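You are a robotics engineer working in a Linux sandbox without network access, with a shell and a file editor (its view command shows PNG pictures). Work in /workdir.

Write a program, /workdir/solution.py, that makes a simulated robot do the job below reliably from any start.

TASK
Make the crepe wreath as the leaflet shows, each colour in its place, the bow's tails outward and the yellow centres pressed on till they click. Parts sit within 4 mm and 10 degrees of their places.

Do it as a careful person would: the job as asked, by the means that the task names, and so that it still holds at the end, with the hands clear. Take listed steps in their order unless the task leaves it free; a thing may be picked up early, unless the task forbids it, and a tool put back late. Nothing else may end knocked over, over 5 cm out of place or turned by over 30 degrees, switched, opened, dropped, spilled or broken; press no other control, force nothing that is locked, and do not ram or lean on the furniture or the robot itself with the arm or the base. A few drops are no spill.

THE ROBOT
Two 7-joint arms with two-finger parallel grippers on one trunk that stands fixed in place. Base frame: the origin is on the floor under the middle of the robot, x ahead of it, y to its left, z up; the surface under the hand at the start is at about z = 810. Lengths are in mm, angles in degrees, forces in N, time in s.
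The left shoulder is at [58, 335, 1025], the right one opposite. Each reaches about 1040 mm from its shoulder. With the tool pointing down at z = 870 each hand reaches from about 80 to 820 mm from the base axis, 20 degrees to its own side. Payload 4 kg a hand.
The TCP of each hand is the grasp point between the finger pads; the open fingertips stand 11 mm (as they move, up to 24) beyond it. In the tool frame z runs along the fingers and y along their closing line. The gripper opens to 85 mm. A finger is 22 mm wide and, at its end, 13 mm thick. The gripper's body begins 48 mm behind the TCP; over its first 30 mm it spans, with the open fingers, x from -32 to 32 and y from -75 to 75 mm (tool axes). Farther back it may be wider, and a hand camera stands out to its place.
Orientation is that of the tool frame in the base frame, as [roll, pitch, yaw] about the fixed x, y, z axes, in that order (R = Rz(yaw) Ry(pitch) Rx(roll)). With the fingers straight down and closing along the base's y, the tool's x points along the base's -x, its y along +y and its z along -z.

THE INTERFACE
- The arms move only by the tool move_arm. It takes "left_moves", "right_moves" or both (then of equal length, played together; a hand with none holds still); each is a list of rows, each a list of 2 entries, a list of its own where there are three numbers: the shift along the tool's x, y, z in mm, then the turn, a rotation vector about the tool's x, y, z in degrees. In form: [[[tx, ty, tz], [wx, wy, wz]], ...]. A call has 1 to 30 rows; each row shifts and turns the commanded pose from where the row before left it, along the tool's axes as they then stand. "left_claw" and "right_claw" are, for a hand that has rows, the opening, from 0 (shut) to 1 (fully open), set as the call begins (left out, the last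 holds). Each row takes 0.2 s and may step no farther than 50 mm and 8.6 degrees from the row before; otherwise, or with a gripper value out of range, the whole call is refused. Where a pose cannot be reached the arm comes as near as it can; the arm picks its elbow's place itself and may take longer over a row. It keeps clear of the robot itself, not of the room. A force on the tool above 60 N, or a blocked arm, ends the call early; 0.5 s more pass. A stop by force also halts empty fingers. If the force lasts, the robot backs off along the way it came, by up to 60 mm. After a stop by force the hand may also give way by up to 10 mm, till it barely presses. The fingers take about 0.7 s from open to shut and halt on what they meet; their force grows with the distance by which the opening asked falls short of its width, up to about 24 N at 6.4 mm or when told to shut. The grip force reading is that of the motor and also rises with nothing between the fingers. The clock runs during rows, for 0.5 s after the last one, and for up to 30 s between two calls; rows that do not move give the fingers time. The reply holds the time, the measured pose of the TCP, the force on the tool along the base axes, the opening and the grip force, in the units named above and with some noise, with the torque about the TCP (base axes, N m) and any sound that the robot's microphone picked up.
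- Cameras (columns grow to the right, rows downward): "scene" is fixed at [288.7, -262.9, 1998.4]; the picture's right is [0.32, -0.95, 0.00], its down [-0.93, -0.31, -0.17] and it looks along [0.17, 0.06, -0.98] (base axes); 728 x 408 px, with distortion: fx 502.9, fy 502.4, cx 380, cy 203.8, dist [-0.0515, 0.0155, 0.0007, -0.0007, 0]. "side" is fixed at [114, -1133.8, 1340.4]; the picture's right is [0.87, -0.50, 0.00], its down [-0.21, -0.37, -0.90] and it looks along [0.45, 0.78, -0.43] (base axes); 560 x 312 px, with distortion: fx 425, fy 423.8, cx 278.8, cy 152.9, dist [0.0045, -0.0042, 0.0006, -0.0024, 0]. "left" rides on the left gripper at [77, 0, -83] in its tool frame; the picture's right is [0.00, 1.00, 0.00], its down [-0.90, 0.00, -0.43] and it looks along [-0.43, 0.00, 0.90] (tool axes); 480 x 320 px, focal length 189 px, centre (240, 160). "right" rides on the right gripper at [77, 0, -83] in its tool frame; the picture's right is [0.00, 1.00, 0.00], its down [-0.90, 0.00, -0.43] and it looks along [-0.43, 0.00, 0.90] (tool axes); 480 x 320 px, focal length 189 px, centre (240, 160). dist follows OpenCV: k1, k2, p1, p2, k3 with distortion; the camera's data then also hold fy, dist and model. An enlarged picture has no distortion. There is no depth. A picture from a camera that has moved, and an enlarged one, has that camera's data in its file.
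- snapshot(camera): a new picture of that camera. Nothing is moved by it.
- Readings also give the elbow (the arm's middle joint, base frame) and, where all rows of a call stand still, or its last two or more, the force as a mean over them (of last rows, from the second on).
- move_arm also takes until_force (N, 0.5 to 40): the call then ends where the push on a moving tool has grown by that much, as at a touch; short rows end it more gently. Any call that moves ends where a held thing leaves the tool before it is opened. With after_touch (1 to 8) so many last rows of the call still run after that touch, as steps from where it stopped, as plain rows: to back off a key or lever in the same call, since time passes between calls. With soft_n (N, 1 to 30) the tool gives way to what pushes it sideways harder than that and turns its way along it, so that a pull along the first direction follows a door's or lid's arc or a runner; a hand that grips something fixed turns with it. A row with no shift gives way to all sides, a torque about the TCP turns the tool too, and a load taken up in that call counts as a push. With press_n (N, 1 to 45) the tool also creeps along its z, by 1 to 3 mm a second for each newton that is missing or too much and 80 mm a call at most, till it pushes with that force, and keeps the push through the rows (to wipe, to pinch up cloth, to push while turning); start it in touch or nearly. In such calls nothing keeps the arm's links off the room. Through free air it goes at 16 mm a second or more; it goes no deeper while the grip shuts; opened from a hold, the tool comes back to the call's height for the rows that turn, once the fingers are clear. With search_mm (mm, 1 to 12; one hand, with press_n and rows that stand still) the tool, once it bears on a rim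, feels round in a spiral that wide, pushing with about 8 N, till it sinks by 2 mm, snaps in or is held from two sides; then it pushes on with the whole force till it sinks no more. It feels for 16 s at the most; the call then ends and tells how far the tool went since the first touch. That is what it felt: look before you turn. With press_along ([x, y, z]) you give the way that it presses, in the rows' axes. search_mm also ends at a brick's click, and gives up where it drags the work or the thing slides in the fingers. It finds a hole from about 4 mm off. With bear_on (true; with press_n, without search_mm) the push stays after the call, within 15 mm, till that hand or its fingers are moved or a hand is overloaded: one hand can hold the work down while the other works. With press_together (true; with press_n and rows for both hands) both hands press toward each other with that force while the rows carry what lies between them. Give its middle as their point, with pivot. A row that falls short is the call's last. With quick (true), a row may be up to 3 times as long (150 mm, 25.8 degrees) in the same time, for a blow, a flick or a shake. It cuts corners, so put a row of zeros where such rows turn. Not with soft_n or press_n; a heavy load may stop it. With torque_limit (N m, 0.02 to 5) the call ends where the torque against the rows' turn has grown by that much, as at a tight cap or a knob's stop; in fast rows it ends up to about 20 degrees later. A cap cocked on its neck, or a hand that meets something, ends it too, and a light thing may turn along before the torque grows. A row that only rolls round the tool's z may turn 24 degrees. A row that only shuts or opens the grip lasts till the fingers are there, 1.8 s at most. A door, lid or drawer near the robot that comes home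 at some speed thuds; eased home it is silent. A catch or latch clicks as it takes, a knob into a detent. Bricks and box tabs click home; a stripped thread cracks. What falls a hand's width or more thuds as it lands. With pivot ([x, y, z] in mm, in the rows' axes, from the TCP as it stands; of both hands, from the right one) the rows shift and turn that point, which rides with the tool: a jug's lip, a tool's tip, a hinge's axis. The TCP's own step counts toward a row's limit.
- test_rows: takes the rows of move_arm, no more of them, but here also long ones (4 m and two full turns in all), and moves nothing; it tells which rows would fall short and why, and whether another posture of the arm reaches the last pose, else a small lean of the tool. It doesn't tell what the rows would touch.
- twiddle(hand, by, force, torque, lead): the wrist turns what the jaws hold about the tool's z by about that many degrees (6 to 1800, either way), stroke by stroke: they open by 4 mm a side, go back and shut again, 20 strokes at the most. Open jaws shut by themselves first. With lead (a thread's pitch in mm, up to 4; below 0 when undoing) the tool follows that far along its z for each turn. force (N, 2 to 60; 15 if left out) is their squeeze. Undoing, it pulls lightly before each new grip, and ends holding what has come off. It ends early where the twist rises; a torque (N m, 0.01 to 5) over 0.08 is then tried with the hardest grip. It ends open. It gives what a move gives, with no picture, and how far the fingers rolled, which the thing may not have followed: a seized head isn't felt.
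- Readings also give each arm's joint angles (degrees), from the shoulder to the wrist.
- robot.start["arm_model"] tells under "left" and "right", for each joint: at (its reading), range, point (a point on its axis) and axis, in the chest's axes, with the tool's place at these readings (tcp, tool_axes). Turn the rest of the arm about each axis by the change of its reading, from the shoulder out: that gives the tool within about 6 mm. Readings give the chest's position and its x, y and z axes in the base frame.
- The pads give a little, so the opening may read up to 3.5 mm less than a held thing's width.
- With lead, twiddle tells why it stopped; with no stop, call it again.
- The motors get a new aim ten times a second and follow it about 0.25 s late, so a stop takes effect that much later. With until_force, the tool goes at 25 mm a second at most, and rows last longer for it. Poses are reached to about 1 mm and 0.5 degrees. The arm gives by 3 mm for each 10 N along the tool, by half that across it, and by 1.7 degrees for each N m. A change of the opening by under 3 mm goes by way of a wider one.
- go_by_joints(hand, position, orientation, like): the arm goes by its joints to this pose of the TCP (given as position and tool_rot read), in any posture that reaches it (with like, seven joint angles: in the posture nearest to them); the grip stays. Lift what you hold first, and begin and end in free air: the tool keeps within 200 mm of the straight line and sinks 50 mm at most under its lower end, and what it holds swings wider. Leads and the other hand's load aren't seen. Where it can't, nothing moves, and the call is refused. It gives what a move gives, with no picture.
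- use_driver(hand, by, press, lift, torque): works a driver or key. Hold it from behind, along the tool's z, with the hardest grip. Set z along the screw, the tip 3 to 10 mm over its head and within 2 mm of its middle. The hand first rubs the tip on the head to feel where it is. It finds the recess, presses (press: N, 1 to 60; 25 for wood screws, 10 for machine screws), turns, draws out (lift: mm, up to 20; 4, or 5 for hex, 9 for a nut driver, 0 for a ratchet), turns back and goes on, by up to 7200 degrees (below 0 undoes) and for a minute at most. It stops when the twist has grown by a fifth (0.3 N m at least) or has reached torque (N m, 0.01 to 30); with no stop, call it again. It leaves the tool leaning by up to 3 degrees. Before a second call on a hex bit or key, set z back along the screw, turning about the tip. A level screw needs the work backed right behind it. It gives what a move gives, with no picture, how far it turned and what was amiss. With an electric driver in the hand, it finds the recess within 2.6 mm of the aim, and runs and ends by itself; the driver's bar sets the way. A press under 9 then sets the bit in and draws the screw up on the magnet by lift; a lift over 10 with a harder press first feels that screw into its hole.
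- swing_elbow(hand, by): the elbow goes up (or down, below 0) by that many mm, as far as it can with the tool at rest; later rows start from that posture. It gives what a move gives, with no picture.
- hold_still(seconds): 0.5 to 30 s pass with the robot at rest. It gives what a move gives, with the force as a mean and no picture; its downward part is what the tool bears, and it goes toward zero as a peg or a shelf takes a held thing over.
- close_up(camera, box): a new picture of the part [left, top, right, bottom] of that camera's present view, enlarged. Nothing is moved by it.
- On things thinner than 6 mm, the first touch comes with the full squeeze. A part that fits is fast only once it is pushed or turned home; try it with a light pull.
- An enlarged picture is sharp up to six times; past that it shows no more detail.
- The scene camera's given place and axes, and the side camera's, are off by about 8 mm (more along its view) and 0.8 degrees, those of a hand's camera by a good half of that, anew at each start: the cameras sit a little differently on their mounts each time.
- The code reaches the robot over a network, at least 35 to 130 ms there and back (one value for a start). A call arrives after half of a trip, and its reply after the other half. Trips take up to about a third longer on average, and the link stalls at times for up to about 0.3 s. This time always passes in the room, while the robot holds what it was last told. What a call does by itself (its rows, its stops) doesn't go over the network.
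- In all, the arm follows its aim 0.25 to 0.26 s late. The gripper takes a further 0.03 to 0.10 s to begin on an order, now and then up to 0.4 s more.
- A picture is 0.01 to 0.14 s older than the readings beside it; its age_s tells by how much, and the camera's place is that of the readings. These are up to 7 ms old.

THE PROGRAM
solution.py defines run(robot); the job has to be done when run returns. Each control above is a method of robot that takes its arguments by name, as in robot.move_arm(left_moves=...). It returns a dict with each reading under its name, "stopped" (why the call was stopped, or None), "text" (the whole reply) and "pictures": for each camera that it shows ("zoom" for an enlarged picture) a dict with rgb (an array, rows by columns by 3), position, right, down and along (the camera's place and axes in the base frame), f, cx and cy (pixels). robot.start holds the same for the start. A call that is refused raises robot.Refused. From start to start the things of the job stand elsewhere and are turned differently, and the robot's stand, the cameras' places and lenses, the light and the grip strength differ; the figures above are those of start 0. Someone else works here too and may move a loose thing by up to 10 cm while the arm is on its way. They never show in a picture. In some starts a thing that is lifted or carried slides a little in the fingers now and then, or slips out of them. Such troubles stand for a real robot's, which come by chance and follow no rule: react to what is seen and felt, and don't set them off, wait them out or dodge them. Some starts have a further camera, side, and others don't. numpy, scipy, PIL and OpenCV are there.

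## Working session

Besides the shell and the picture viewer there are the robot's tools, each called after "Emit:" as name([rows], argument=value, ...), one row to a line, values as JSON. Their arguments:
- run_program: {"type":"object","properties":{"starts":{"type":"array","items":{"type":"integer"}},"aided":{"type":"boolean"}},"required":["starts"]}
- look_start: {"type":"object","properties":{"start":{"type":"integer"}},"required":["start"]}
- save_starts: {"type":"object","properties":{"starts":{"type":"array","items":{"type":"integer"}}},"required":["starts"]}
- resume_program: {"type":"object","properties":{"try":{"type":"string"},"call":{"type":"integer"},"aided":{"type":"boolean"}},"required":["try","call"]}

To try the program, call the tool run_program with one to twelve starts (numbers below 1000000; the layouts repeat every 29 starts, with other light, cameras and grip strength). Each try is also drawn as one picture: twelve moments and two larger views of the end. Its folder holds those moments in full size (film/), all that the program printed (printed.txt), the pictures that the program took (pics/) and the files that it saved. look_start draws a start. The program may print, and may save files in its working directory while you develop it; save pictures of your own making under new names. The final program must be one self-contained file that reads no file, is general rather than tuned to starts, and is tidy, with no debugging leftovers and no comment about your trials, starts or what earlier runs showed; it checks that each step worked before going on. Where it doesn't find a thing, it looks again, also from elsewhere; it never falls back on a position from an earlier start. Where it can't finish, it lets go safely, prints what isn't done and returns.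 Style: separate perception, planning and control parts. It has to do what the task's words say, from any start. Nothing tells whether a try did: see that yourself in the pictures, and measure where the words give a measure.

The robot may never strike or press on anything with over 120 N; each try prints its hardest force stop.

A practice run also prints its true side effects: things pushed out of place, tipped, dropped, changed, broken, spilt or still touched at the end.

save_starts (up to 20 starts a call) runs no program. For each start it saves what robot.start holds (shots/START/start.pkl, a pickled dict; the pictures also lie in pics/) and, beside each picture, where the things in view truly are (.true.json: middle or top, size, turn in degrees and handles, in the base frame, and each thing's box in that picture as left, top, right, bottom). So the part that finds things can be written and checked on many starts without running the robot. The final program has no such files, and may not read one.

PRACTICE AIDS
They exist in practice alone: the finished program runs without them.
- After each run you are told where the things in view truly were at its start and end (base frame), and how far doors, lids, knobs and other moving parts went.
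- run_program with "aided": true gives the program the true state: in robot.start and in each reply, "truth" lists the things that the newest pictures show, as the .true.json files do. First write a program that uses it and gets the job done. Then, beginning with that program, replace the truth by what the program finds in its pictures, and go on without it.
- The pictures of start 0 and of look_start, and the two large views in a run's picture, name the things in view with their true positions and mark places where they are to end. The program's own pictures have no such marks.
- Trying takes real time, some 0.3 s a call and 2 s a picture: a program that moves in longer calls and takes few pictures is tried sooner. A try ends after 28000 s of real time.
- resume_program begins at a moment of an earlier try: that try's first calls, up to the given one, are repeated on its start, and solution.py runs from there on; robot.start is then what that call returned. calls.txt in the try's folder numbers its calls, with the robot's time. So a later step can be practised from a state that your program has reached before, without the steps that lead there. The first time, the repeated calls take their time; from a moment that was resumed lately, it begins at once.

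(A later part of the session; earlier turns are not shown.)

```bash
cd /workdir; cat src/d_spot.py src/d_tumble.py src/e_scene.py
```

```text
# ---- Colours -------------------------------------------------------------------------

def table_colour(view):
    pixels = view.smooth[view.open > 0]
    red, green, blue = np.log(pixels + 10).T
    brown = (abs(red - blue - 0.7) < 0.35) & (abs(red - green - 0.22) < 0.2) & (green > 4.1)
    return np.median(pixels[brown] if brown.any() else pixels, axis=0)


def tones(log_colours):
    """Red over green, green over blue, and brightness."""
    return (log_colours @ [[1, 0, 0], [-1, 1, 0.6], [0, -1, 0]]).astype(np.float32)


def bareness(tone):
    """1 for the table's hue, falling to 0 for any other."""
    return np.exp(-(tone[..., :2] ** 2).sum(-1) / 0.15 ** 2)


WORK_DEPTH = 120, 1160


class Chart:
    """A view redrawn from straight above, in tones relative to the table's."""

    STEP = 2.5

    def __init__(self, view, middle, reach, height):
        xs, ys = middle[0] + span(reach, self.STEP), middle[1] + span(reach, self.STEP)
        xs = xs[(xs > WORK_DEPTH[0]) & (xs < WORK_DEPTH[1])]
        self.places = grid(xs, ys, [TABLE_Z + height]).reshape(len(xs), len(ys), 3)
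        pixels, self.table = view.project(self.places), table_colour(view)
        self.seen = (sample(view.open, pixels) > 0).astype(np.float32)
        self.tone = tones(np.log((sample(view.smooth, pixels) + 10) / (self.table + 10)))
        bare = bareness(self.tone) * self.seen
        light, weight = (cv2.GaussianBlur(image, (0, 0), 16) for image in (bare * self.tone[..., 2], bare))
        self.tone[..., 2] -= light / (weight + 0.02)
        self.tone *= self.seen[..., None]
        self.foreign = self.seen - bare

    def painting(self, shape, yaw):
        """The shape's expected tones from above, and the margin of table around it."""
        fine = 4
        half = int(max(apart(piece.points, UP).max() for piece in shape) / self.STEP) + 7
        image = np.zeros((fine * (2 * half + 1),) * 2 + (3,), np.float32)
        for piece in placed(shape, Pose.level((0, 0, 0), yaw)):
            if piece.colour is not None:
                corners = ((piece.points[:, 1::-1] / self.STEP + half + 0.5) * fine).astype(np.int32)
                colour = np.minimum(piece.colour, np.log(265 / (self.table + 10)))
                cv2.fillPoly(image, [cv2.convexHull(corners) if piece.solid else corners],
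                             tones(colour).tolist())
        image = cv2.GaussianBlur(cv2.resize(image, (2 * half + 1,) * 2, interpolation=cv2.INTER_AREA),
                                 (0, 0), 0.9)
        size = np.linalg.norm(image, axis=2)
        outside = cv2.distanceTransform((size < 0.2 * size.max()).astype(np.uint8), cv2.DIST_L2, 3)
        return image, (outside < 5).astype(np.float32), ((outside >= 2) & (outside < 5)).astype(np.float32)

    def spot(self, shape, turns, least, least_seen=0.8):
        """Places where the shape's colours show, as (score, pose); a perfect match scores 1."""
        def correlate(image, kernel):
            return cv2.filter2D(image, -1, kernel, borderType=cv2.BORDER_CONSTANT)

        scores, energy = [], (self.tone ** 2).sum(2)
        for yaw in turns:
            image, window, margin = self.painting(shape, yaw)
            power = (image ** 2).sum(2)
            shown = correlate(self.seen, power)
            match = sum(correlate(self.tone[..., i], image[..., i]) for i in range(3))
            score = 2 * match / (shown + correlate(energy, window) + 1e-3)
            score -= 0.5 * (correlate(self.foreign, margin) + 3) / (correlate(self.seen, margin) + 3)
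            scores.append(score * (shown > least_seen * power.sum()))
        best, which = np.max(scores, axis=0), np.argmax(scores, axis=0)
        peaks = np.argwhere((best >= cv2.dilate(best, np.ones((9, 9)))) & (best > least))
        return sorted(((best[i, j], Pose.level([*self.places[i, j, :2], TABLE_Z], turns[which[i, j]]))
                       for i, j in peaks), key=lambda found: -found[0])


def find_leaflet(views):
    """The pose of the card: pale inside its lower corners, with table just outside them."""
    def probes(gap):
        across = np.linspace(-200, 200, 15)
        front = grid([-gap], across, [0]) if gap > 0 else grid([-gap / 2], across, [3 - gap * 0.87])
        sides = [(z * CARD_BACK / CARD_TOP, side * (CARD_WIDTH / 2 + gap), z)
                 for z in (8, 20, 32, 44, 56) for side in (-1, 1)]
        return np.vstack([front, sides])

    points = np.vstack([probes(12), probes(-12), probes(-40)])
    signs = np.repeat([1, -0.5, -0.5], len(points) // 3) * 3 / len(points)
    maps = []
    for view in views:
        bare = bareness(tones(np.log((view.smooth + 10) / (table_colour(view) + 10))))
        maps.append(cv2.GaussianBlur((bare - 0.5) * view.open, (0, 0), 1.5))
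    best = -1.0, Pose([750, -150, TABLE_Z])
    for shifts, turns in ((grid(span(320, 10), span(450, 12), [0]), span(30, 5)),
                          (grid(span(14, 2), span(18, 3), [0]), span(4, 1))):
        start = best[1]
        for yaw in turns:
            pose = Pose.level(start.p, start.yaw + yaw)
            places = (pose @ points) + shifts[:, None]
            scores = np.mean([sample(image, view.project(places)) @ signs
                              for view, image in zip(views, maps)], axis=0)
            if scores.max() > best[0]:
                best = scores.max(), pose.shifted(shifts[scores.argmax()])
    return best


# ---- Parts that have fallen, however they lie ------------------------------------------

def colour_evidence(view, kind, known):
    """Per pixel, 1 where a kind's colours explain it better than the known pieces do, down to -1."""
    table = table_colour(view) + 10
    tone = tones(np.log((view.smooth + 10) / table))

    def mismatch(colour, glare=0.5):
        shades = tones(np.minimum(colour + np.arange(-0.45, glare, 0.15)[:, None], np.log(265 / table)))
        squares = [cv2.transform((tone - shade) ** 2, np.ones((1, 3))) for shade in shades]
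        return np.sqrt(np.min(squares, axis=0))

    expected = np.minimum(mismatch(WOOD, 0.1), 0.4)
    for colour in {piece.colour for piece in known} - {None, WOOD}:
        elsewhere = np.ones_like(view.open)
        for points in [piece.points for piece in known if piece.colour == colour]:
            view.hide(elsewhere, points, int(5 / view.pixel_size(points[0])) + 3)
        expected = np.minimum(expected, mismatch(colour) + elsewhere)
    own = np.min([mismatch(piece.colour) for piece in kind.shape if piece.colour], axis=0)
    return (np.tanh((expected - own) / 0.06) * view.open).astype(np.float32)


def find_strays(view, kind, known):
    """Points where the view shows about one part's worth of a kind's colours, likeliest first."""
    places = Chart(view, view.camera.p, 420, 15).places
    evidence = cv2.GaussianBlur(colour_evidence(view, kind, known), (0, 0), 0.8).clip(min=0)
    evidence = sample(evidence, view.project(places))
    width = 2 * int(kind.radius / Chart.STEP) + 7
    disc = cv2.getStructuringElement(cv2.MORPH_ELLIPSE, (width, width))
    area = skin(kind.shape)[1][:, 2].clip(min=0).sum() / Chart.STEP ** 2
    amount = cv2.filter2D(evidence, -1, disc.astype(np.float32), borderType=cv2.BORDER_CONSTANT) / area
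    density = cv2.GaussianBlur(evidence, (0, 0), width / 4)
    peaks = (density >= cv2.dilate(density, np.ones((9, 9)))) & (amount > 0.22) & (amount < 2.2)
    return places[peaks][np.argsort(abs(np.log(amount[peaks])))]


def cover_scores(views, maps, surface, places, turns):
    """For each pose of a surface, the evidence that its silhouettes take in."""
    points, normals = surface
    scores, world = 0, places[:, None] + points @ turns.transpose(0, 2, 1)
    for view, evidence in zip(views, maps):
        sights = view.camera.p - places
        sights /= np.linalg.norm(sights, axis=1, keepdims=True) ** 3
        facing = np.einsum("ni,nij->nj", sights, turns) @ normals.T
        scores = scores + (sample(evidence, view.project(world)) * facing.clip(min=0)).sum(1)
    return scores


def rough_poses(views, maps, kind, point, tracks=12, trials=60):
    """Poses near a point whose silhouettes fit the evidence, best first, by a narrowing random search."""
    points, normals = skin(kind.shape)
    random, count, reach = np.random.default_rng(0), 3000, 9 + kind.radius / 4
    places = np.r_[point[:2], TABLE_Z + 25] + random.uniform(-1, 1, (count, 3)) * [reach, reach, 24]
    turns = (turn(random.normal(size=(count, 3)) * [1, 1, 0] * (70 if kind is CENTRE else 20))
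             @ turn(random.uniform(0, 360, (count, 1)) * UP))
    for step in np.geomspace(5, 0.4, 14):
        if len(places) == tracks:
            noise = random.normal(size=(tracks * trials, 6)) * random.uniform(0.1, 1, (tracks * trials, 1))
            noise[::trials] = 0
            places = np.repeat(places, trials, 0) + step * noise[:, :3]
            turns = turn(step * 70 / kind.radius * noise[:, 3:]) @ np.repeat(turns, trials, 0)
        soft = [cv2.GaussianBlur(evidence, (0, 0), 0.6 * step / view.pixel_size(point))
                for view, evidence in zip(views, maps)]
        scores = cover_scores(views, soft, (points - kind.middle, normals), places, turns)
        best = scores.reshape(tracks, -1).argmax(1) + np.arange(tracks) * len(scores) // tracks
        best = best[np.argsort(-scores[best])]
        places, turns = places[best], turns[best]
    return [Pose(place - axes @ kind.middle, axes) for place, axes in zip(places, turns)]


def tumbled(kind, pose, by):
    """The pose of a part after a turn about its own middle."""
    return pose @ Pose(kind.middle - turn(by) @ kind.middle, turn(by))


def hole_merit(view, kind, pose):
    """Where the pose turns a centre's underside to the view: a gain if its hole shows dark, else a loss."""
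    if kind is not CENTRE or unit(view.camera.p - pose.p) @ pose.R[:, 2] > -0.3:
        return 0.0
    hole, base = (np.median(sample(view.smooth, view.project(pose @ circle(radius, 0))[None]).sum(2))
                  for radius in (1.5, 6.5))
    return 0.25 * np.tanh((0.85 - hole / (base + 1)) / 0.08)


def fit_freely(views, kind, pose, slack=(5, 5, 5, 15, 15, 15)):
    """Refines all six axes of a part's pose. Returns it with its merit: about the share of edges found."""
    pose, shares = edge_fit(views, kind.shape, pose, np.array(slack))
    return pose, np.mean(shares) + np.mean([hole_merit(view, kind, pose) for view in views])


def fit_fallen(views, kind, known, point):
    """The pose of a part near a point, from views from several sides, with its merit."""
    def polish(pose):
        pose, merit = fit_freely(views, kind, pose)
        alone = [fit_freely([view], kind, pose, np.repeat([0.5, 0.01], 3))[1] for view in views]
        return pose, (merit + np.mean(alone)) / 2

    rough = rough_poses(views, [colour_evidence(view, kind, known) for view in views], kind, point)[:4]
    if kind is LEAF:
        rough = [tumbled(kind, pose, (roll, 0, 0)) for pose in rough[:2] for roll in (-18, 0, 18)]
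    if kind is CENTRE:
        rough = [Pose(rough[0] @ kind.middle - kind.middle), rough[0]]
    starts = [tumbled(kind, pose, by) for pose in rough for by in ((0, 0, 0), *kind.tumbles)]
    fits = sorted((fit_freely(views, kind, start) for start in starts), key=lambda fit: -fit[1])
    return max((polish(pose) for pose, _ in fits[:8]), key=lambda fit: fit[1])


def looks_tumbled(view, kind, pose):
    """Whether a part, taken to stand upright on the table, is better seen as lying some other way."""
    def merit(start):
        start = start.shifted((TABLE_Z - (start @ filled(kind.shape))[:, 2].min()) * UP)
        start = edge_search(view, kind.shape, start, grid(span(6, 1), span(6, 1), [0]))
        return fit_freely([view], kind, start, (5, 5, 1, 5, 5, 15))[1]

    return bool(max(merit(tumbled(kind, pose, by)) for by in kind.tumbles) > merit(pose) + 0.1)


# ---- Parts and wreath ----------------------------------------------------------------

@dataclass(eq=False)
class Part:
    kind: Kind
    pose: Pose
    score: float = 1.0
    moves: int = 0          # how often it has been set down on its way
    located: bool = False   # whether it has been seen from several sides as it lies
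    awkward: bool = False   # whether it leans, or lies on or against something


def stands_flat(kind, pose):
    return pose.lean < 2 + 100 / kind.radius and pose.p[2] < TABLE_Z + 2.5


def on_table(pose):
    return Pose.level(np.r_[pose.p[:2], TABLE_Z], pose.yaw)


def sits_on(seat, kind, pose):
    """Whether a part is on a seat's peg, turned the right way, and at most a push from home."""
    turned = kind is not CENTRE and abs(wrap(pose.yaw - seat.yaw, kind.symmetry)) > 7
    return bool(apart(pose.p, seat.p) < 3 and abs(pose.p[2] - seat.p[2]) < 8 and pose.lean < 12 and not turned)


def find_parts(views, sight):
    """The parts that lie flat on the table within sight of the views' cameras, clearest first."""
    seen, parts = [], []
    for view in views:
        chart = Chart(view, view.camera.p, sight, 6)
        seen += [Part(kind, pose, score) for kind in KINDS
                 for score, pose in chart.spot(kind.shape, kind.turns, 0.62)]
    for part in sorted(seen, key=lambda part: -part.score):
        if not any(overlap(part, other) for other in parts):
            parts.append(part)
    return parts


def overlap(part, other):
    """Whether the middle of either part lies on the other."""
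    return apart(part.pose.p, other.pose.p) < 65 and any(
        apart(a.pose.p, b.pose @ filled(b.kind.shape)).min() < 7 for a, b in ((part, other), (other, part)))


def yaw_turns(reach, step):
    return grid([0], [0], span(reach, step))


def fit_lying(view, kind, pose, shift, yaw):
    """The exact pose of a part that lies flat within the given shift and yaw of a pose."""
    turns = yaw_turns(yaw if kind is not CENTRE else 0, 4)
    pose = edge_search(view, kind.shape, pose, grid(span(shift, 1), span(shift, 1), [0]), turns)
    slack = ON_TABLE * [1, 1, 1, 1, 1, 1e-4 if kind is CENTRE else 1]
    pose, (share,) = edge_fit([view], kind.shape, pose, slack)
    return pose, share


def fit_held(view, kind, pose):
    """The pose of a part in the tool's frame: the given one, unless another fits clearly better."""
    slack = np.array([1, 0.2, 1, 3, 3, 3]) * ([1, 1, 1, 0.03, 0.03, 0.03] if kind is CENTRE else 1)
    (share,) = edge_fit([view], kind.shape, pose, slack / 12)[1]
    if share > 0.82:
        return pose, share
    turns = [0] if kind is CENTRE else span(20, 4)
    starts = [pose @ Pose.level((0, 0, 0), spin) for spin in turns]
    fits = [edge_fit([view], kind.shape, start, slack) for start in starts]
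    if max(fit[1][0] for fit in fits) < 0.75:
        shifts, swings = grid(span(8, 1), [0], span(8, 1)), grid([0], turns, [0])
        fits += [edge_fit([view], kind.shape, edge_search(view, kind.shape, start, shifts, swings), slack)
                 for start in starts[1::2] or starts]
    other, (other_share,) = max(fits, key=lambda fit: fit[1][0] - np.linalg.norm(fit[0].p - pose.p) / 60)
    return (other, other_share) if other_share > share + 0.14 else (pose, share)


def spot_wreath(views, mounted):
    """The wreath's rough pose, by its colours, as (score, pose)."""
    shape, turns = (wreath_shape(mounted), np.arange(0, 360, 9)) if mounted else (RING, [0])
    found = [(0.0, None)]
    for view in views:
        found += Chart(view, view.camera.p, 620, 20 if mounted else 12).spot(shape, turns, 0.3, 0.55)
    return max(found, key=lambda item: item[0])


def fit_wreath(view, mounted, pose):
    """The wreath's exact pose, from a view of all of it. A bare ring is turned to any of its pegs."""
    shifts = grid(span(12, 1.5), span(12, 1.5), [0])
    if mounted:
        shape = wreath_shape(mounted)
        pose = edge_search(view, shape, pose, shifts, yaw_turns(9, 1.5))
    else:
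        pins = [piece for peg in range(PEGS) for piece in placed(PIN, peg_pose(peg))]
        shape = RING + pins
        pose = edge_fit([view], RING, edge_search(view, RING, pose, shifts))[0]
        pose = edge_search(view, pins, pose, np.zeros((1, 3)), yaw_turns(180 / PEGS + 1, 0.5), 1.2)
    pose, (share,) = edge_fit([view], shape, pose)
    return pose, share


def key_likeness(view, foot):
    """How much better a bare peg's edges fit the short key than a pin."""
    shares = []
    for shape in (KEY, PIN):
        pose = edge_search(view, shape, foot, grid(span(2, 0.5), span(2, 0.5), [0]), blur=1.5)
        shares.append(edge_fit([view], shape, pose, ON_TABLE / 20)[1][0])
    return shares[0] - shares[1]


def fit_peg(view, mounted, pose, peg):
    """The wreath's pose, made exact at one peg; with the shares of its edges and of the peg's."""
    shape = wreath_shape(mounted)
    pose = edge_search(view, shape, pose, grid(span(5, 1), span(5, 1), [0]))
    pose, (share,) = edge_fit([view], shape, pose, ON_TABLE * [1, 1, 1, 1, 1, 0.05])
    foot = pose @ peg_pose(peg)
    exact, (peg_share,) = edge_fit([view], stack_shape(mounted, peg), foot, ON_TABLE / 10)
    return pose.shifted(exact.p - foot.p), share, peg_share


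@dataclass
class Scene:
    """What is known of the table: the leaflet, the ring, and the parts on and off it."""
    leaflet: Pose = None
    ring: Pose = None
    mounted: dict = field(default_factory=dict)
    loose: list = field(default_factory=list)
    outline: np.ndarray = None                  # places where things have stood, and so the table is
    taken: list = field(default_factory=list)   # spots that looked free, but did not feel so

    def card_solids(self):
        return [self.leaflet @ CARD_STAND]

    def wreath_solids(self):
        pieces = [piece.points for piece in wreath_shape(self.mounted)[len(RING):]]
        return [self.ring @ points for points in RING_SEGMENTS + pieces]

    def pieces(self):
        """The pieces of everything that is known, in the base frame."""
        parts = [placed(part.kind.shape, part.pose) for part in self.sure_parts()]
        return sum(parts, placed(wreath_shape(self.mounted), self.ring))

    def seat(self, kind, peg):
        return self.ring @ seat_pose(kind, peg)

    def on_peg(self, peg):
        return [kind for kind, on in self.mounted if on == peg]

    def steps_left(self):
        return [step for step in STEPS if step not in self.mounted]

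    def needed(self, kind):
        return sum(step[0] is kind for step in self.steps_left())

    def at_hand(self, kind):
        """The clearest loose parts of a kind, no more of them than the wreath still takes."""
        parts = [part for part in self.loose if part.kind is kind]
        return sorted(parts, key=lambda part: -part.score)[:self.needed(kind)]

    def short_of(self, kind):
        return len(self.at_hand(kind)) < self.needed(kind)

    def fallen(self):
        return [part for part in self.loose if part.awkward]

    def forget(self, part):
        self.loose = [other for other in self.loose if other is not part]

    def off_outline(self, points):
        """How far points lie outside the area where things have stood; below 0 inside it."""
        edges = ConvexHull(self.outline[:, :2]).equations
        return (points[..., :2] @ edges[:, :2].T + edges[:, 2]).max(-1)

    def sure_parts(self):
        return [part for kind in KINDS for part in self.at_hand(kind)]

    def notice(self, view, sight):
        """Brings the loose parts up to date with a view; returns those that it shows."""
        found = find_parts([view], sight)
        for known in list(self.loose):
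            matches = [part for part in found if overlap(part, known)]
            rim = view.project(known.pose @ circle(known.kind.radius, 6))
            plain = (apart(known.pose.p, view.camera.p) < sight / 2 and sample(view.open, rim[None]).all())
            if matches and (plain or matches[0].score > known.score - 0.15):
                matches[0].moves, matches[0].located = known.moves, known.located
            elif matches:
                found.remove(matches[0])
                continue
            if matches or plain:
                self.loose.remove(known)
        self.loose += found
        return found
```

```bash
cd /workdir; cat src/f_plan.py
```

```text
# ======================================================================================
# Planning
# ======================================================================================

UPPER_ARM, FOREARM, WRIST_TO_TCP = 420.8, 314.4, 309.5
TILTS = (0, 8, 16, 24, 32, 40, 48, 55)
CRUISE = 64.0       # how high over the table the fingertips and their load travel
TOO_COSTLY = 30.0   # costs have no unit; a plan that costs more is not carried out
LEAN_COST = 0.4     # for each degree by which a part is left leaning
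ROW_SHIFT, ROW_TURN = 40.0, 8.0


def barrier(value, soft, hard):
    """Nothing up to the soft limit, 2 at the hard one, and steep beyond it."""
    excess = np.maximum((value - soft) / (hard - soft), 0)
    return 2 * excess ** 2 + 60 * np.maximum(excess - 1, 0)


def wrist_of(stances):
    return stances[..., :3] - WRIST_TO_TCP * tool_axes(stances)[..., 2]


def elbow_of(shoulder, wrist):
    """Where the elbow stands when it is as high as it can be."""
    stretch = np.linalg.norm(wrist - shoulder, axis=-1, keepdims=True)
    line = (wrist - shoulder) / stretch
    along = np.minimum((stretch ** 2 + UPPER_ARM ** 2 - FOREARM ** 2) / (2 * stretch), UPPER_ARM)
    return shoulder + along * line + np.sqrt(UPPER_ARM ** 2 - along ** 2) * unit(UP - line * line[..., 2:])


def strain(shoulder, stances):
    """The cost of nearing the ends of the arm's reach and joints, or a straight wrist."""
    axes, wrist = tool_axes(stances), wrist_of(stances)
    line, forearm = wrist - shoulder, wrist - elbow_of(shoulder, wrist)
    stretch, fingers = np.linalg.norm(line, axis=-1), axes[..., 2]
    twist = abs(bearing(np.einsum("...i,...ij->...j", forearm, axes)))
    least_bend = angle_between(line, fingers) - angle_between(line, forearm)
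    return (barrier(stretch, 698, 718) + barrier(stretch, 335, 295) + barrier(twist, 130, 165)
            + barrier(angle_between(forearm, fingers), 98, 110) + barrier(least_bend, 26, 12))


def hand_spheres(opening):
    """The hand as rows of (x, y, z, radius, the gap it should keep), in the tool's frame."""
    tip, inner = finger_reach(opening), opening / 2
    side = [(x, inner + 4, tip - back, 5, 5) for x in (-6, 6) for back in (5, 18)]
    side += [(0, inner + 13, tip - 36, 14, 8), (0, inner * 0.6 + 24, -42, 19, 10), (0, 56, -68, 19, 14)]
    middle = [(0, 0, -85, 38, 14), (0, 0, -125, 42, 14), (0, 0, -175, 48, 20), (0, 0, -240, 55, 25),
              (0, 0, -310, 62, 25), (82, 0, -93, 30, 16), (50, 0, -115, 25, 14)]
    return np.vstack([side, np.array(side) * [1, -1, 1, 1, 1], middle])


def card_distance(leaflet, points):
    """How far points are from the leaflet with its stand, or from the wall behind it."""
    x, y, z = np.moveaxis(leaflet.inverse() @ points, -1, 0)
    slope = np.hypot(CARD_BACK, CARD_TOP)
    beyond = np.array([(z * CARD_BACK - x * CARD_TOP) / slope, abs(y) - CARD_WIDTH / 2,
                       (x * CARD_BACK + z * CARD_TOP) / slope - slope])
    distance = np.linalg.norm(beyond.clip(min=0), axis=0) + beyond.max(0).clip(max=0)
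    return np.minimum(distance, WALL_BEHIND_CARD - x)


class Obstacles:
    """The leaflet, and the other things as a cloud of points; those below the floor do not count."""

    def __init__(self, scene, without=None, floor=TABLE_Z):
        wreath = [circle(radius, RING_TOP, 120) for radius in (80, 90, 100, 110, RING_RADIUS)]
        wreath.append(filled(wreath_shape(scene.mounted)[len(RING):]))
        parts = [part.pose @ filled(part.kind.shape) for part in scene.sure_parts() if part is not without]
        points = np.vstack([scene.ring @ np.vstack(wreath)] + parts)
        self.tree = cKDTree(np.unique(np.round(points[points[:, 2] > floor] / 2) * 2, axis=0))
        self.leaflet = scene.leaflet

    def room(self, points):
        return np.minimum(self.tree.query(points)[0], card_distance(self.leaflet, points))

    def crowding(self, stances, spheres, card_gap=26):
        centres = stances[:, None, :3] + np.einsum("nij,sj->nsi", tool_axes(stances), spheres[:, :3])
        radii, wanted = spheres[:, 3], spheres[:, 4]
        gaps, low = np.full(centres.shape[:2], 90.0), centres[..., 2] - radii - wanted < self.tree.maxes[2]
        gaps[low] = self.tree.query(centres[low], distance_upper_bound=90)[0].clip(max=90)
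        return np.maximum(barrier((gaps - radii) / wanted, 1, 0),
                          barrier(card_distance(self.leaflet, centres) - radii, card_gap, 8)).max(1)


def effort(shoulder, stances, obstacles, spheres):
    cost = strain(shoulder, stances)
    possible = cost < TOO_COSTLY
    cost[possible] += obstacles.crowding(stances[possible], spheres)
    return cost


def station_cost(shoulder, stances, obstacles, rise):
    """The cost of working at the stances, and of looking with open fingers from the rise above them."""
    narrow, wide = hand_spheres(31), hand_spheres(FULLY_OPEN)
    swing = wrap(stances[..., 3] - bearing(wrist_of(stances) - shoulder))
    return (np.maximum(effort(shoulder, stances, obstacles, narrow),
                       effort(shoulder, moved(stances, rise * UP), obstacles, wide))
            + (stances[..., 4] / 25) ** 2 + (swing / 130) ** 2)


def best_of(costs):
    return np.unravel_index(costs.argmin(), costs.shape)


def grasps_of(kind):
    """Every way to hold a part: its grips, and the hand's stances for them in the part's frame."""
    grips, stances = [], []
    for grip in kind.grips:
        for tilt in TILTS:
            low_end = np.interp(tilt, [0, 15, 50], [0, 7, 9.5])
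            stance = np.array([0, 0, 0, grip.heading, tilt], float)
            height = grip.tip_height + (FINGER_WIDTH / 2 - low_end) * np.sin(np.radians(tilt))
            grips.append(grip)
            stances.append(moved(stance, height * UP - pose_of(stance) @ [-low_end, 0, FINGER_REACH]))
    return grips, np.array(stances)


def plan_seats(scene, shoulder, kind, peg, grasps, other_side=False):
    """For each turn that the part may sit in and each grasp: cost, seating stance, viewing stance."""
    seat = scene.seat(kind, peg)
    frames = [Pose.level(seat.p, seat.yaw + yaw) for yaw in range(0, 360, kind.symmetry)]
    stances, rise = on_frames(frames, grasps), TABLE_Z + CRUISE - seat.p[2]
    obstacles = Obstacles(scene, floor=seat.p[2] + min(grip.tip_height for grip in kind.grips))
    lookouts = np.array([moved(stances, rise * UP + 66 * toward(stances[..., 3] + aside))
                         for aside in (138, -138)])
    looking = effort(shoulder, lookouts, obstacles, hand_spheres(31))
    first = (looking[0] < looking[1]) != (other_side & (looking.max(0) < TOO_COSTLY / 3))
    lookouts = np.where(first[..., None], lookouts[0], lookouts[1])
    return station_cost(shoulder, stances, obstacles, rise) + looking.min(0) / 2, stances, lookouts


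def plan_spots(scene, shoulder, part, near, grasps, onward):
    """For some free spots and turns and each grasp: the cost and the stance of setting a part down.

    onward is the shoulder of the arm that is to take it from there.
    """
    spots, obstacles = grid(np.arange(*WORK_DEPTH, 25), span(1000, 25), [TABLE_Z]), Obstacles(scene, part)
    spots, radius = spots[scene.off_outline(spots) < 0], part.kind.radius
    worth = (barrier(apart(spots, onward), 600, 740) + barrier(apart(spots, onward), 400, 280)
             + barrier(apart(spots, shoulder), 660, 1000) + apart(spots, near) / 500
             + 3 * barrier(obstacles.room(spots) - radius, 36, 20)
             + 3 * barrier(apart(spots, scene.ring.p) - radius, 190, 165)
             + sum(barrier(apart(spots, spot), 110, 90) for spot in scene.taken))
    chosen = []
    for index in np.argsort(worth):
        if len(chosen) < 14 and all(apart(spots[index], spots[other]) > 45 for other in chosen):
            chosen.append(index)
    stances = on_frames([Pose.level(spots[index], yaw) for index in chosen for yaw in HEADINGS], grasps)
    cost = station_cost(shoulder, stances, obstacles, CRUISE)
    return cost + np.repeat(worth[chosen], len(HEADINGS))[:, None], stances


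def table_gaps(stances):
    """How high over the table the fingertips are, and the rest of the hand."""
    upward, body = tool_axes(stances)[:, 2], hand_spheres(31)
    body, heights = body[body[:, 3] > 15], stances[:, 2] - TABLE_Z
    return (heights + (upward @ FINGERTIPS.T).min(1),
            heights + (upward @ body[:, :3].T - body[:, 3]).min(1))


def layings_of(kind, held):
    """The stances, over a spot's frame, that can lay a held part down, and the lean it is left with."""
    tilts = np.r_[span(60, 4), np.clip(stance_of(held.inverse())[4], -60, 60)]
    stances = grid([0], [0], [TABLE_Z], [0], tilts)
    axes, (tips, body) = tool_axes(stances), table_gaps(stances)
    lowest = np.minimum((axes[:, 2] @ (held @ filled(kind.shape)).T).min(1), tips)
    stances[:, :3] = -np.c_[(axes @ (held @ kind.middle))[:, :2], lowest]
    possible = body - lowest > 16
    return stances[possible], angle_between(axes @ held.R[:, 2], UP)[possible]


def plan_laying(scene, shoulder, part, held, near, onward):
    """The stance that lays a held part on a free spot, as upright as the hand can turn it."""
    grasps, leans = layings_of(part.kind, held)
    good = leans < leans.min() + 30
    costs, stances = plan_spots(scene, shoulder, part, near, grasps[good], onward)
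    return stances[best_of(costs + LEAN_COST * leans[good])]


@dataclass
class Pick:
    cost: float
    side: str
    part: Part
    grip: Grip
    stance: np.ndarray
    onward: str = None      # the arm that takes over after the part is set down; None to mount it


def plan_pick(scene, shoulders, sides, parts, peg):
    """The best way to take one of the parts: to its peg at once, or else to a better place."""
    kind = parts[0].kind
    grips, grasps = grasps_of(kind)
    shallow = np.array([grip.tip_height / 8 for grip in grips])
    taking = {(side, part): shallow + station_cost(shoulders[side], on_frames([part.pose], grasps)[0],
                                                   obstacles, CRUISE)
              for part in parts for obstacles in [Obstacles(scene, without=part)] for side in sides}

    def option(side, part, costs, onward=None):
        best = costs.argmin()
        return Pick(costs[best], side, part, grips[best], on_frames([part.pose], grasps)[0, best], onward)

    def by_way_of_table(side, part, onward):
        costs = taking[side, part].copy()
        good = np.argsort(costs)[:20]
        laying = plan_spots(scene, shoulders[side], part, part.pose.p, grasps[good], shoulders[onward])[0]
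        costs[good] += laying.min(0)
        costs[np.setdiff1d(np.arange(len(costs)), good)] = np.inf
        return option(side, part, costs, onward)

    side, part = min(taking, key=lambda key: taking[key].min())
    if peg is None:
        onward = min(shoulders, key=lambda side: apart(shoulders[side], scene.ring.p))
    else:
        seating = {side: plan_seats(scene, shoulders[side], kind, peg, grasps)[0].min(0)
                   for side in shoulders}
        onward = min(seating, key=lambda side: seating[side].min())
        direct = min((option(*key, taking[key] + seating[key[0]]) for key in taking),
                     key=lambda pick: pick.cost)
        ideal = taking[side, part].min() + seating[onward].min()
        if direct.cost < min(ideal + 2.5 + 4 * part.moves, TOO_COSTLY):
            return direct
    return min((by_way_of_table(side, part, onward) for side in sides), key=lambda pick: pick.cost)


def in_the_way(scene, kind, peg):
    """The loose parts that a part would cover, or hem in, once it is on its peg."""
    cover = cKDTree((scene.seat(kind, peg) @ filled(kind.shape))[:, :2])
    return [part for part in scene.sure_parts()
            if cover.query((part.pose @ filled(part.kind.shape))[:, :2])[0].min() < 6
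            or cover.query(part.pose.p[:2])[0] < 22]


def undergrowth(points, middle):
    """The points around a middle, with the space under them, which a hand from above cannot reach."""
    points = points[apart(points, middle) < 50]
    points = np.vstack([points - drop * UP for drop in range(0, 36, 7)])
    return points[points[:, 2] > middle[2] - 20]


def finger_gaps(stances, narrowest, widest, points):
    """How near any of the points comes to the space that the fingers sweep between two openings."""
    x, y, z = np.einsum("nij,npi->jnp", tool_axes(stances), points - stances[:, None, :3])
    beyond = [abs(x) - FINGER_WIDTH / 2, z - FINGER_REACH,
              narrowest / 2 - abs(y), abs(y) - widest / 2 - FINGER_THICKNESS]
    return np.max(beyond, axis=0).min(1, initial=10)


def grasps_of_fallen(part, around):
    """Ways to hold a part as it lies among the points around it: costs, grips and stances."""
    kind, own, found = part.kind, filled(part.kind.shape), []
    across, depth = grid(span(9, 3), [0, 2, 4, 6]).T
    offsets = np.c_[across, np.zeros_like(depth), FINGER_REACH - depth]
    for grip in kind.grips + [ENDWISE] * (kind is CENTRE):
        line = part.pose.R @ grip.line
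        roll = abs(angle_between(line, UP) - 90)
        if roll > 48:
            continue
        core = part.pose @ ((grip.tip_height + kind.height) / 2 * UP)
        beside = abs((own - kind.middle) @ grip.line) > grip.width / 2 + 0.5
        points = undergrowth(np.vstack([around, part.pose @ own[beside]]), core)
        for tilt in span(56, 8):
            stance = np.r_[core, bearing(line) + 90, tilt]
            stances = moved(np.tile(stance, (len(offsets), 1)), -offsets @ tool_axes(stance).T)
            (tips, body), gaps = table_gaps(stances), finger_gaps(stances, grip.width + 2, grip.opening, points)
            costs = (barrier(gaps, 1.5, -0.5) + barrier(tips, 2.5, 0.5) + barrier(body, 22, 14)
                     + 0.35 * (6 - depth) + 0.08 * abs(across) + (roll / 8) ** 2)
            found.append((costs.min(), grip, stances[costs.argmin()]))
    return found


def plan_rescue(scene, shoulders, part, random):
    """A way to take a part that does not lie flat, and to turn it as far upright as may be.

    Near-equal ways are drawn by lot, so that one that fails is not tried again and again.
    """
    grasps = grasps_of_fallen(part, Obstacles(scene, part).tree.data)
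    costs, grips, stances = (np.array(column) for column in zip(*grasps))
    leans = np.array([layings_of(part.kind, pose_of(stance).inverse() @ part.pose)[1].min()
                      for stance in stances])
    costs += random.uniform(0, 1.2, len(costs))
    obstacles = Obstacles(scene, part, floor=min(part.pose.p[2] + 20, TABLE_Z + 40))
    sides = list(shoulders)
    taking = costs + [station_cost(shoulders[side], stances, obstacles, CRUISE) for side in sides]
    arm, best = best_of(np.where(taking < TOO_COSTLY, taking + LEAN_COST * leans, np.inf))
    return Pick(taking[arm, best], sides[arm], part, grips[best], stances[best], sides[arm])


def hemmed_in(scene, part):
    """Whether a centre has rolled so close to something that it cannot be taken in the usual way."""
    return part.kind is CENTRE and Obstacles(scene, part).room(part.pose @ CENTRE.middle) < 24


def overhung(scene, part):
    """Whether a centre has rolled under something."""
    own, around = part.pose @ filled(part.kind.shape), Obstacles(scene, part).tree.data
    around = around[(around[:, 2] > own[:, 2].max() - 1) & (apart(around, part.pose.p) < 20)]
    return part.kind is CENTRE and apart(around[:, None], own).min(initial=10) < 2


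def way_out(scene, part):
    """The shift along the table that takes a part toward open space."""
    steps = toward(HEADINGS)[:, None] * np.arange(4, 25, 4)[:, None]
    room = Obstacles(scene, part).room(part.pose @ part.kind.middle + steps)
    return steps[np.sqrt(room.clip(min=0)).sum(1).argmax(), -1]


def plan_drag(scene, shoulders, part, way, random):
    """A way to set the shut fingertips on top of a part and to draw it along: cost, arm and stance."""
    own, obstacles = part.pose @ filled(part.kind.shape), Obstacles(scene, part)
    top = own[own[:, 2] > own[:, 2].max() - 1].mean(0)
    options = grid([0], [0], [0], HEADINGS, TILTS[:5], [-9, -5], [-5, 0, 5])
    stances, touch = options[:, :5], np.c_[options[:, 5:], np.full(len(options), FINGER_REACH)]
    stances = moved(stances, top - np.einsum("nij,nj->ni", tool_axes(stances), touch))
    points = undergrowth(obstacles.tree.data, top + way / 2)
    gaps = np.min([finger_gaps(moved(stances, share * way), 0, 0, points) for share in (0, 0.5, 1)], axis=0)
    costs = barrier(gaps, 3, -1) + apart(touch, UP) / 5 + random.uniform(0, 1.2, len(stances))
    above, sides = Obstacles(scene, part, floor=min(top[2] + 12, TABLE_Z + 40)), list(shoulders)
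    costs = costs + [station_cost(shoulders[side], stances, above, CRUISE) for side in sides]
    arm, best = best_of(costs)
    return costs[arm, best], sides[arm], stances[best]


def plan_vantage(scene, shoulder, point, distance, earlier):
    """A stance from which the camera sees a point from that far, and not from the earlier places."""
    stances, options = grid([0], [0], [0], HEADINGS, [20, 32, 44]), []
    for side in (-1, 1):
        sight = CAMERA @ (distance * unit(np.array([0.3 * side, -0.27, 1])))
        options.append(moved(stances, point - tool_axes(stances) @ sight))
    stances = np.vstack(options)
    cameras = stances[:, :3] + tool_axes(stances) @ CAMERA.p
    cost = (station_cost(shoulder, stances, Obstacles(scene), 0)
            + barrier(stances[:, 2] - TABLE_Z, 130, 100) - 0.8 * (stances[:, 4] / 25) ** 2
            + sum(barrier(angle_between(cameras - point, place - point), 36, -4) * 4 for place in earlier))
    return cost.min(), stances[cost.argmin()]


def sweep(shoulder, start, goal, per_row=1):
    """Stances a row apart: the wrist goes straight, and the hand never winds past the shoulder."""
    ends = np.array([start, goal], float)
    wrists = wrist_of(ends)
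    outward = bearing(wrists - shoulder)
    ends[:, 3] = outward + wrap(ends[:, 3] - outward)

    def stances(count):
        shares = np.linspace(0, 1, count + 1)[:, None]
        path = ends[0] + shares * (ends[1] - ends[0])
        return moved(path, (wrists[0] + shares * (wrists[1] - wrists[0]) - wrist_of(path)) * [1, 1, 0])

    steps = np.diff(stances(16), axis=0) * 16
    rows = max(np.linalg.norm(steps[:, :3], axis=1).max() / ROW_SHIFT, np.hypot(*steps[0, 3:]) / ROW_TURN)
    return stances((int(rows) + 1) * per_row)[1:]


def plan_route(shoulder, start, goal, obstacles, spheres):
    """A way to the goal, direct or by the best of some detours.

    Returns by how much it is worse than its two ends, and its stances.
    """
    per_row = 5

    def costs(stances):
        crowding = obstacles.crowding(stances, spheres, 40) if obstacles else np.zeros(len(stances))
        return np.array([strain(shoulder, stances) / 2, crowding])

    at_ends = costs(np.array([start, goal]))

    def route(*stops):
        path = np.vstack([sweep(shoulder, a, b, per_row) for a, b in zip(stops, stops[1:])])
        ends = np.array([start, goal])[:, None, :3]
        nearness = np.exp(-(np.linalg.norm(path[:, :3] - ends, axis=2) / 50) ** 2)
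        excess = (costs(path) - (at_ends[..., None] * nearness).max(1)).clip(min=0)
        return excess.max(1).sum(), path[per_row - 1::per_row]

    routes = [route(start, goal)]
    if routes[0][0] > 0.6:
        random, direct = np.random.default_rng(0), routes[0][1]
        offsets = random.normal(size=(400, 5)) * [90, 90, 30, 30, 10] * random.uniform(0.2, 1.3, (400, 1))
        offsets[:, 2] = abs(offsets[:, 2]) + abs(offsets[:, 4])
        stops = direct[random.integers(len(direct), size=400)] + offsets
        stops[:, 4] = stops[:, 4].clip(min(0, start[4], goal[4]), TILTS[-1])
        routes += [route(start, stop, goal) for stop in stops]
    return min(routes, key=lambda found: found[0] + 0.03 * len(found[1]))
```

```bash
cd /workdir; cat src/g_hand.py
```

```text
# ======================================================================================
# Control
# ======================================================================================

STILL = [[0, 0, 0], [0, 0, 0]]


class Setback(Exception):
    """A step went wrong, but may be tried again after a fresh look."""


class Bump(Setback):
    """The hand met something where it expected free air."""


class Astray(Setback):
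    """A part is not where it should be, and has to be looked for between two places."""

    def __init__(self, kind, what, place, other_place=None):
        super().__init__(f"the {kind.name} {what}")
        self.kind, self.places = kind, np.array([place, place if other_place is None else other_place])


@dataclass
class Load:
    part: Part
    grip: Grip
    pose: Pose      # of the part, in the tool's frame


class Hand:
    """One arm with its gripper and camera."""

    def __init__(self, robot, side):
        self.robot, self.side, self.sign = robot, side, 1 if side == "left" else -1
        self.shoulder = np.array(robot.start["chest position"]) + [58, 335 * self.sign, 0]
        self.park = np.array([290, 500 * self.sign, TABLE_Z + 330, 15 * self.sign, 0])
        self.read(robot.start)
        self.aim = self.pose        # the commanded pose, which the rows start from
        self.mount = CAMERA
        self.load = None

    # ---- Readings and pictures

    def read(self, reply):
        def own(name):
            return np.array(reply[f"{self.side}_{name}"], float)

        self.pose = Pose(own("position"), Rotation.from_euler("xyz", own("tool_rot"), degrees=True).as_matrix())
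        self.opening, self.force = float(own("grip_width")), own("contact_force")
        self.elbow, self.joints = own("elbow"), own("joint angles")

    @property
    def stance(self):
        return stance_of(self.pose)

    @property
    def wound_up(self):
        """Whether the arm has strayed from its usual posture toward the end of a joint's range."""
        return self.joints[5] < 0 or abs(self.joints[[0, 2]]).max() > 125 or abs(self.joints[4:]).max() > 168

    def snapshot(self):
        return self.robot.snapshot(camera=self.side)["pictures"][self.side]

    def close_up(self, points):
        """An enlarged picture of the part of the camera's view that takes in the points."""
        seen = (self.pose @ self.mount).inverse() @ points
        pixels = PICTURE_SIZE / 2 + FOCAL_LENGTH * seen[:, :2] / np.maximum(seen[:, 2:], 20)
        low, high = pixels.min(0).clip(0, PICTURE_SIZE), pixels.max(0).clip(0, PICTURE_SIZE)
        half = PICTURE_SIZE / 2 * np.clip(((high - low) / PICTURE_SIZE).max(), 0.2, 1)
        middle = np.clip((low + high) / 2, half, PICTURE_SIZE - half)
        return self.enlarged([int(edge) for edge in np.r_[middle - half, middle + half]])

    def enlarged(self, box):
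        return self.robot.close_up(camera=self.side, box=box)["pictures"]["zoom"]

    def view(self, picture, blockers=()):
        """A picture just taken, in the base frame, with the gripper and its load masked."""
        solids = gripper_solids(self.opening)
        if self.load:
            solids += [self.load.pose @ piece.points for piece in self.load.part.kind.shape]
        return View(picture, self.pose @ self.mount, [self.pose @ solid for solid in solids] + list(blockers))

    def inner_view(self, picture):
        """A picture just taken, in the tool's frame."""
        return View(picture, self.mount, gripper_solids(self.opening))

    # ---- Moves

    def send(self, rows, opening=None, **options):
        if opening is not None:
            options[f"{self.side}_claw"] = min(opening / FULLY_OPEN, 1.0)
        for first in range(0, len(rows), 30):
            try:
                reply = self.robot.move_arm(**{f"{self.side}_moves": rows[first:first + 30]}, **options)
            except self.robot.Refused as refusal:
                self.aim = self.pose
                raise Setback(f"a move was refused: {refusal}") from refusal
            self.read(reply)
            if reply["stopped"]:
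                self.aim = self.pose
                break
        if self.load and abs(self.opening - self.load.grip.width) > 3.5:
            part = self.load.part
            self.release()
            raise Astray(part.kind, "slipped", self.pose.p, part.pose.p)
        return reply

    def wait(self, rows=2, opening=None):
        self.send([STILL] * rows, opening)

    def rows_through(self, poses):
        rows = []
        for pose in poses:
            step, self.aim = self.aim.inverse() @ pose, pose
            rows.append([step.p.tolist(), turn_vector(step.R).tolist()])
        return rows

    def miss(self):
        return np.r_[self.pose.p - self.aim.p, turn_vector(self.pose.R @ self.aim.R.T)]

    def follow(self, path, opening=None):
        """Moves through free air along stances that are a row apart."""
        reply = self.send(self.rows_through(map(pose_of, path)) + [STILL] * 2, opening)
        if reply["stopped"] or np.linalg.norm(self.force) > 6:
            raise Bump(f"the {self.side} arm met something on its way")
        for _ in range(4):
            before = self.pose
            if np.linalg.norm(self.miss()) < 4:
                break
            self.wait(3)
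            if np.linalg.norm(self.pose.p - before.p) < 0.5:
                break
        miss = self.miss()
        if np.linalg.norm(miss[:3]) > 4 or np.linalg.norm(miss[3:]) > 1.5:
            self.aim = self.pose
        else:
            self.aim = self.aim.nudged(miss * [0.6, 0.6, 0.6, 0.25, 0.25, 0.25])
        if np.linalg.norm(miss[:3]) > 14 or np.linalg.norm(miss[3:]) > 4:
            raise Setback(f"the {self.side} arm fell short")

    def go(self, stance, opening=None):
        self.follow(sweep(self.shoulder, stance_of(self.aim), stance), opening)

    def rise_to(self, height):
        """Goes straight up till the fingertips and the load are that high over the table."""
        low_points = [FINGERTIPS] + ([self.load.pose @ filled(self.load.part.kind.shape)] if self.load else [])
        lowest = (self.pose @ np.vstack(low_points))[:, 2].min()
        if lowest < TABLE_Z + height - 5:
            self.go(moved(stance_of(self.aim), (TABLE_Z + height - lowest) * UP))

    def shift(self, by, rest=2):
        self.send(self.rows_through([self.aim.shifted(by)]) + [STILL] * rest)

    def feel_down(self, stance, opening=None):
        """Goes down to a stance, slowly at the end, and stops at a touch. Returns the height left."""
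        start, goal = self.aim, pose_of(stance)
        length, by = np.linalg.norm(goal.p - start.p), turn_vector(goal.R @ start.R.T)
        left = np.r_[np.arange(length - 5, 8, -5), 8, 6, 4, 2, 0]
        poses = [start.nudged(np.r_[goal.p - start.p, by] * (1 - rest / length)) for rest in left[left < length]]
        self.send(self.rows_through(poses), opening, until_force=3.5)
        return self.pose.p[2] - goal.p[2]

    def slide(self, way):
        """Goes slowly along the table, and stops if something resists."""
        self.send(self.rows_through([self.aim.shifted(way * share) for share in np.linspace(0.125, 1, 8)]),
                  until_force=6)

    def centre_load(self, point):
        """Brings the load's axis over a point, in steps small enough not to upset the arm."""
        for near_enough in np.linspace(0.4, 0.9, 8):
            miss = (point - self.pose @ self.load.pose.p) * [1, 1, 0]
            size = np.linalg.norm(miss)
            if size < near_enough:
                return
            self.shift(miss * (1 if size < 0.9 else 0.7 if size < 3 else min(1, 20 / size)))

    def press_down(self, force, depth, search=None):
        """Creeps straight down by up to that depth, till it pushes with that force."""
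        options = {"search_mm": search} if search else {}
        reply = self.send([STILL] * int(depth / 3.2 + 4), press_n=force,
                          press_along=(-UP @ self.pose.R).tolist(), **options)
        self.aim = self.pose
        return reply["text"]

    def ease_off(self):
        """Takes back the push that is left after a press."""
        for _ in range(3):
            if self.force[2] < 3:
                return
            self.shift(0.27 * (self.force[2] - 1) * UP, rest=1)
            self.aim = self.pose

    def grip(self, grip):
        """Shuts the fingers. If they do not meet the grip's width, opens them again and returns False."""
        self.wait(4, 0)
        if abs(self.opening - grip.width) < 2.5:
            return True
        self.open_to(grip.opening)
        return False

    def open_to(self, opening):
        for _ in range(3):
            self.wait(3, opening)
            if self.opening > opening - 3:
                break

    def release(self):
        grip, self.load = self.load.grip, None
        self.open_to(grip.opening)

    def raise_elbow(self):
        sag = elbow_of(self.shoulder, wrist_of(self.stance))[2] - self.elbow[2]
        if sag > 25:
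            try:
                self.read(self.robot.swing_elbow(hand=self.side, by=float(sag)))
                self.aim = Pose(self.pose.p, self.aim.R)
            except self.robot.Refused:
                pass

    def unwind(self):
        """Goes by its joints to the parking stance, in the usual posture."""
        goal = pose_of(self.park)
        try:
            self.read(self.robot.go_by_joints(
                hand=self.side, position=goal.p.tolist(), like=[-35 * self.sign, 0, 0, 95, 0, 85, 20 * self.sign],
                orientation=Rotation.from_matrix(goal.R).as_euler("xyz", degrees=True).tolist()))
            self.aim = self.pose
        except self.robot.Refused:
            pass
```

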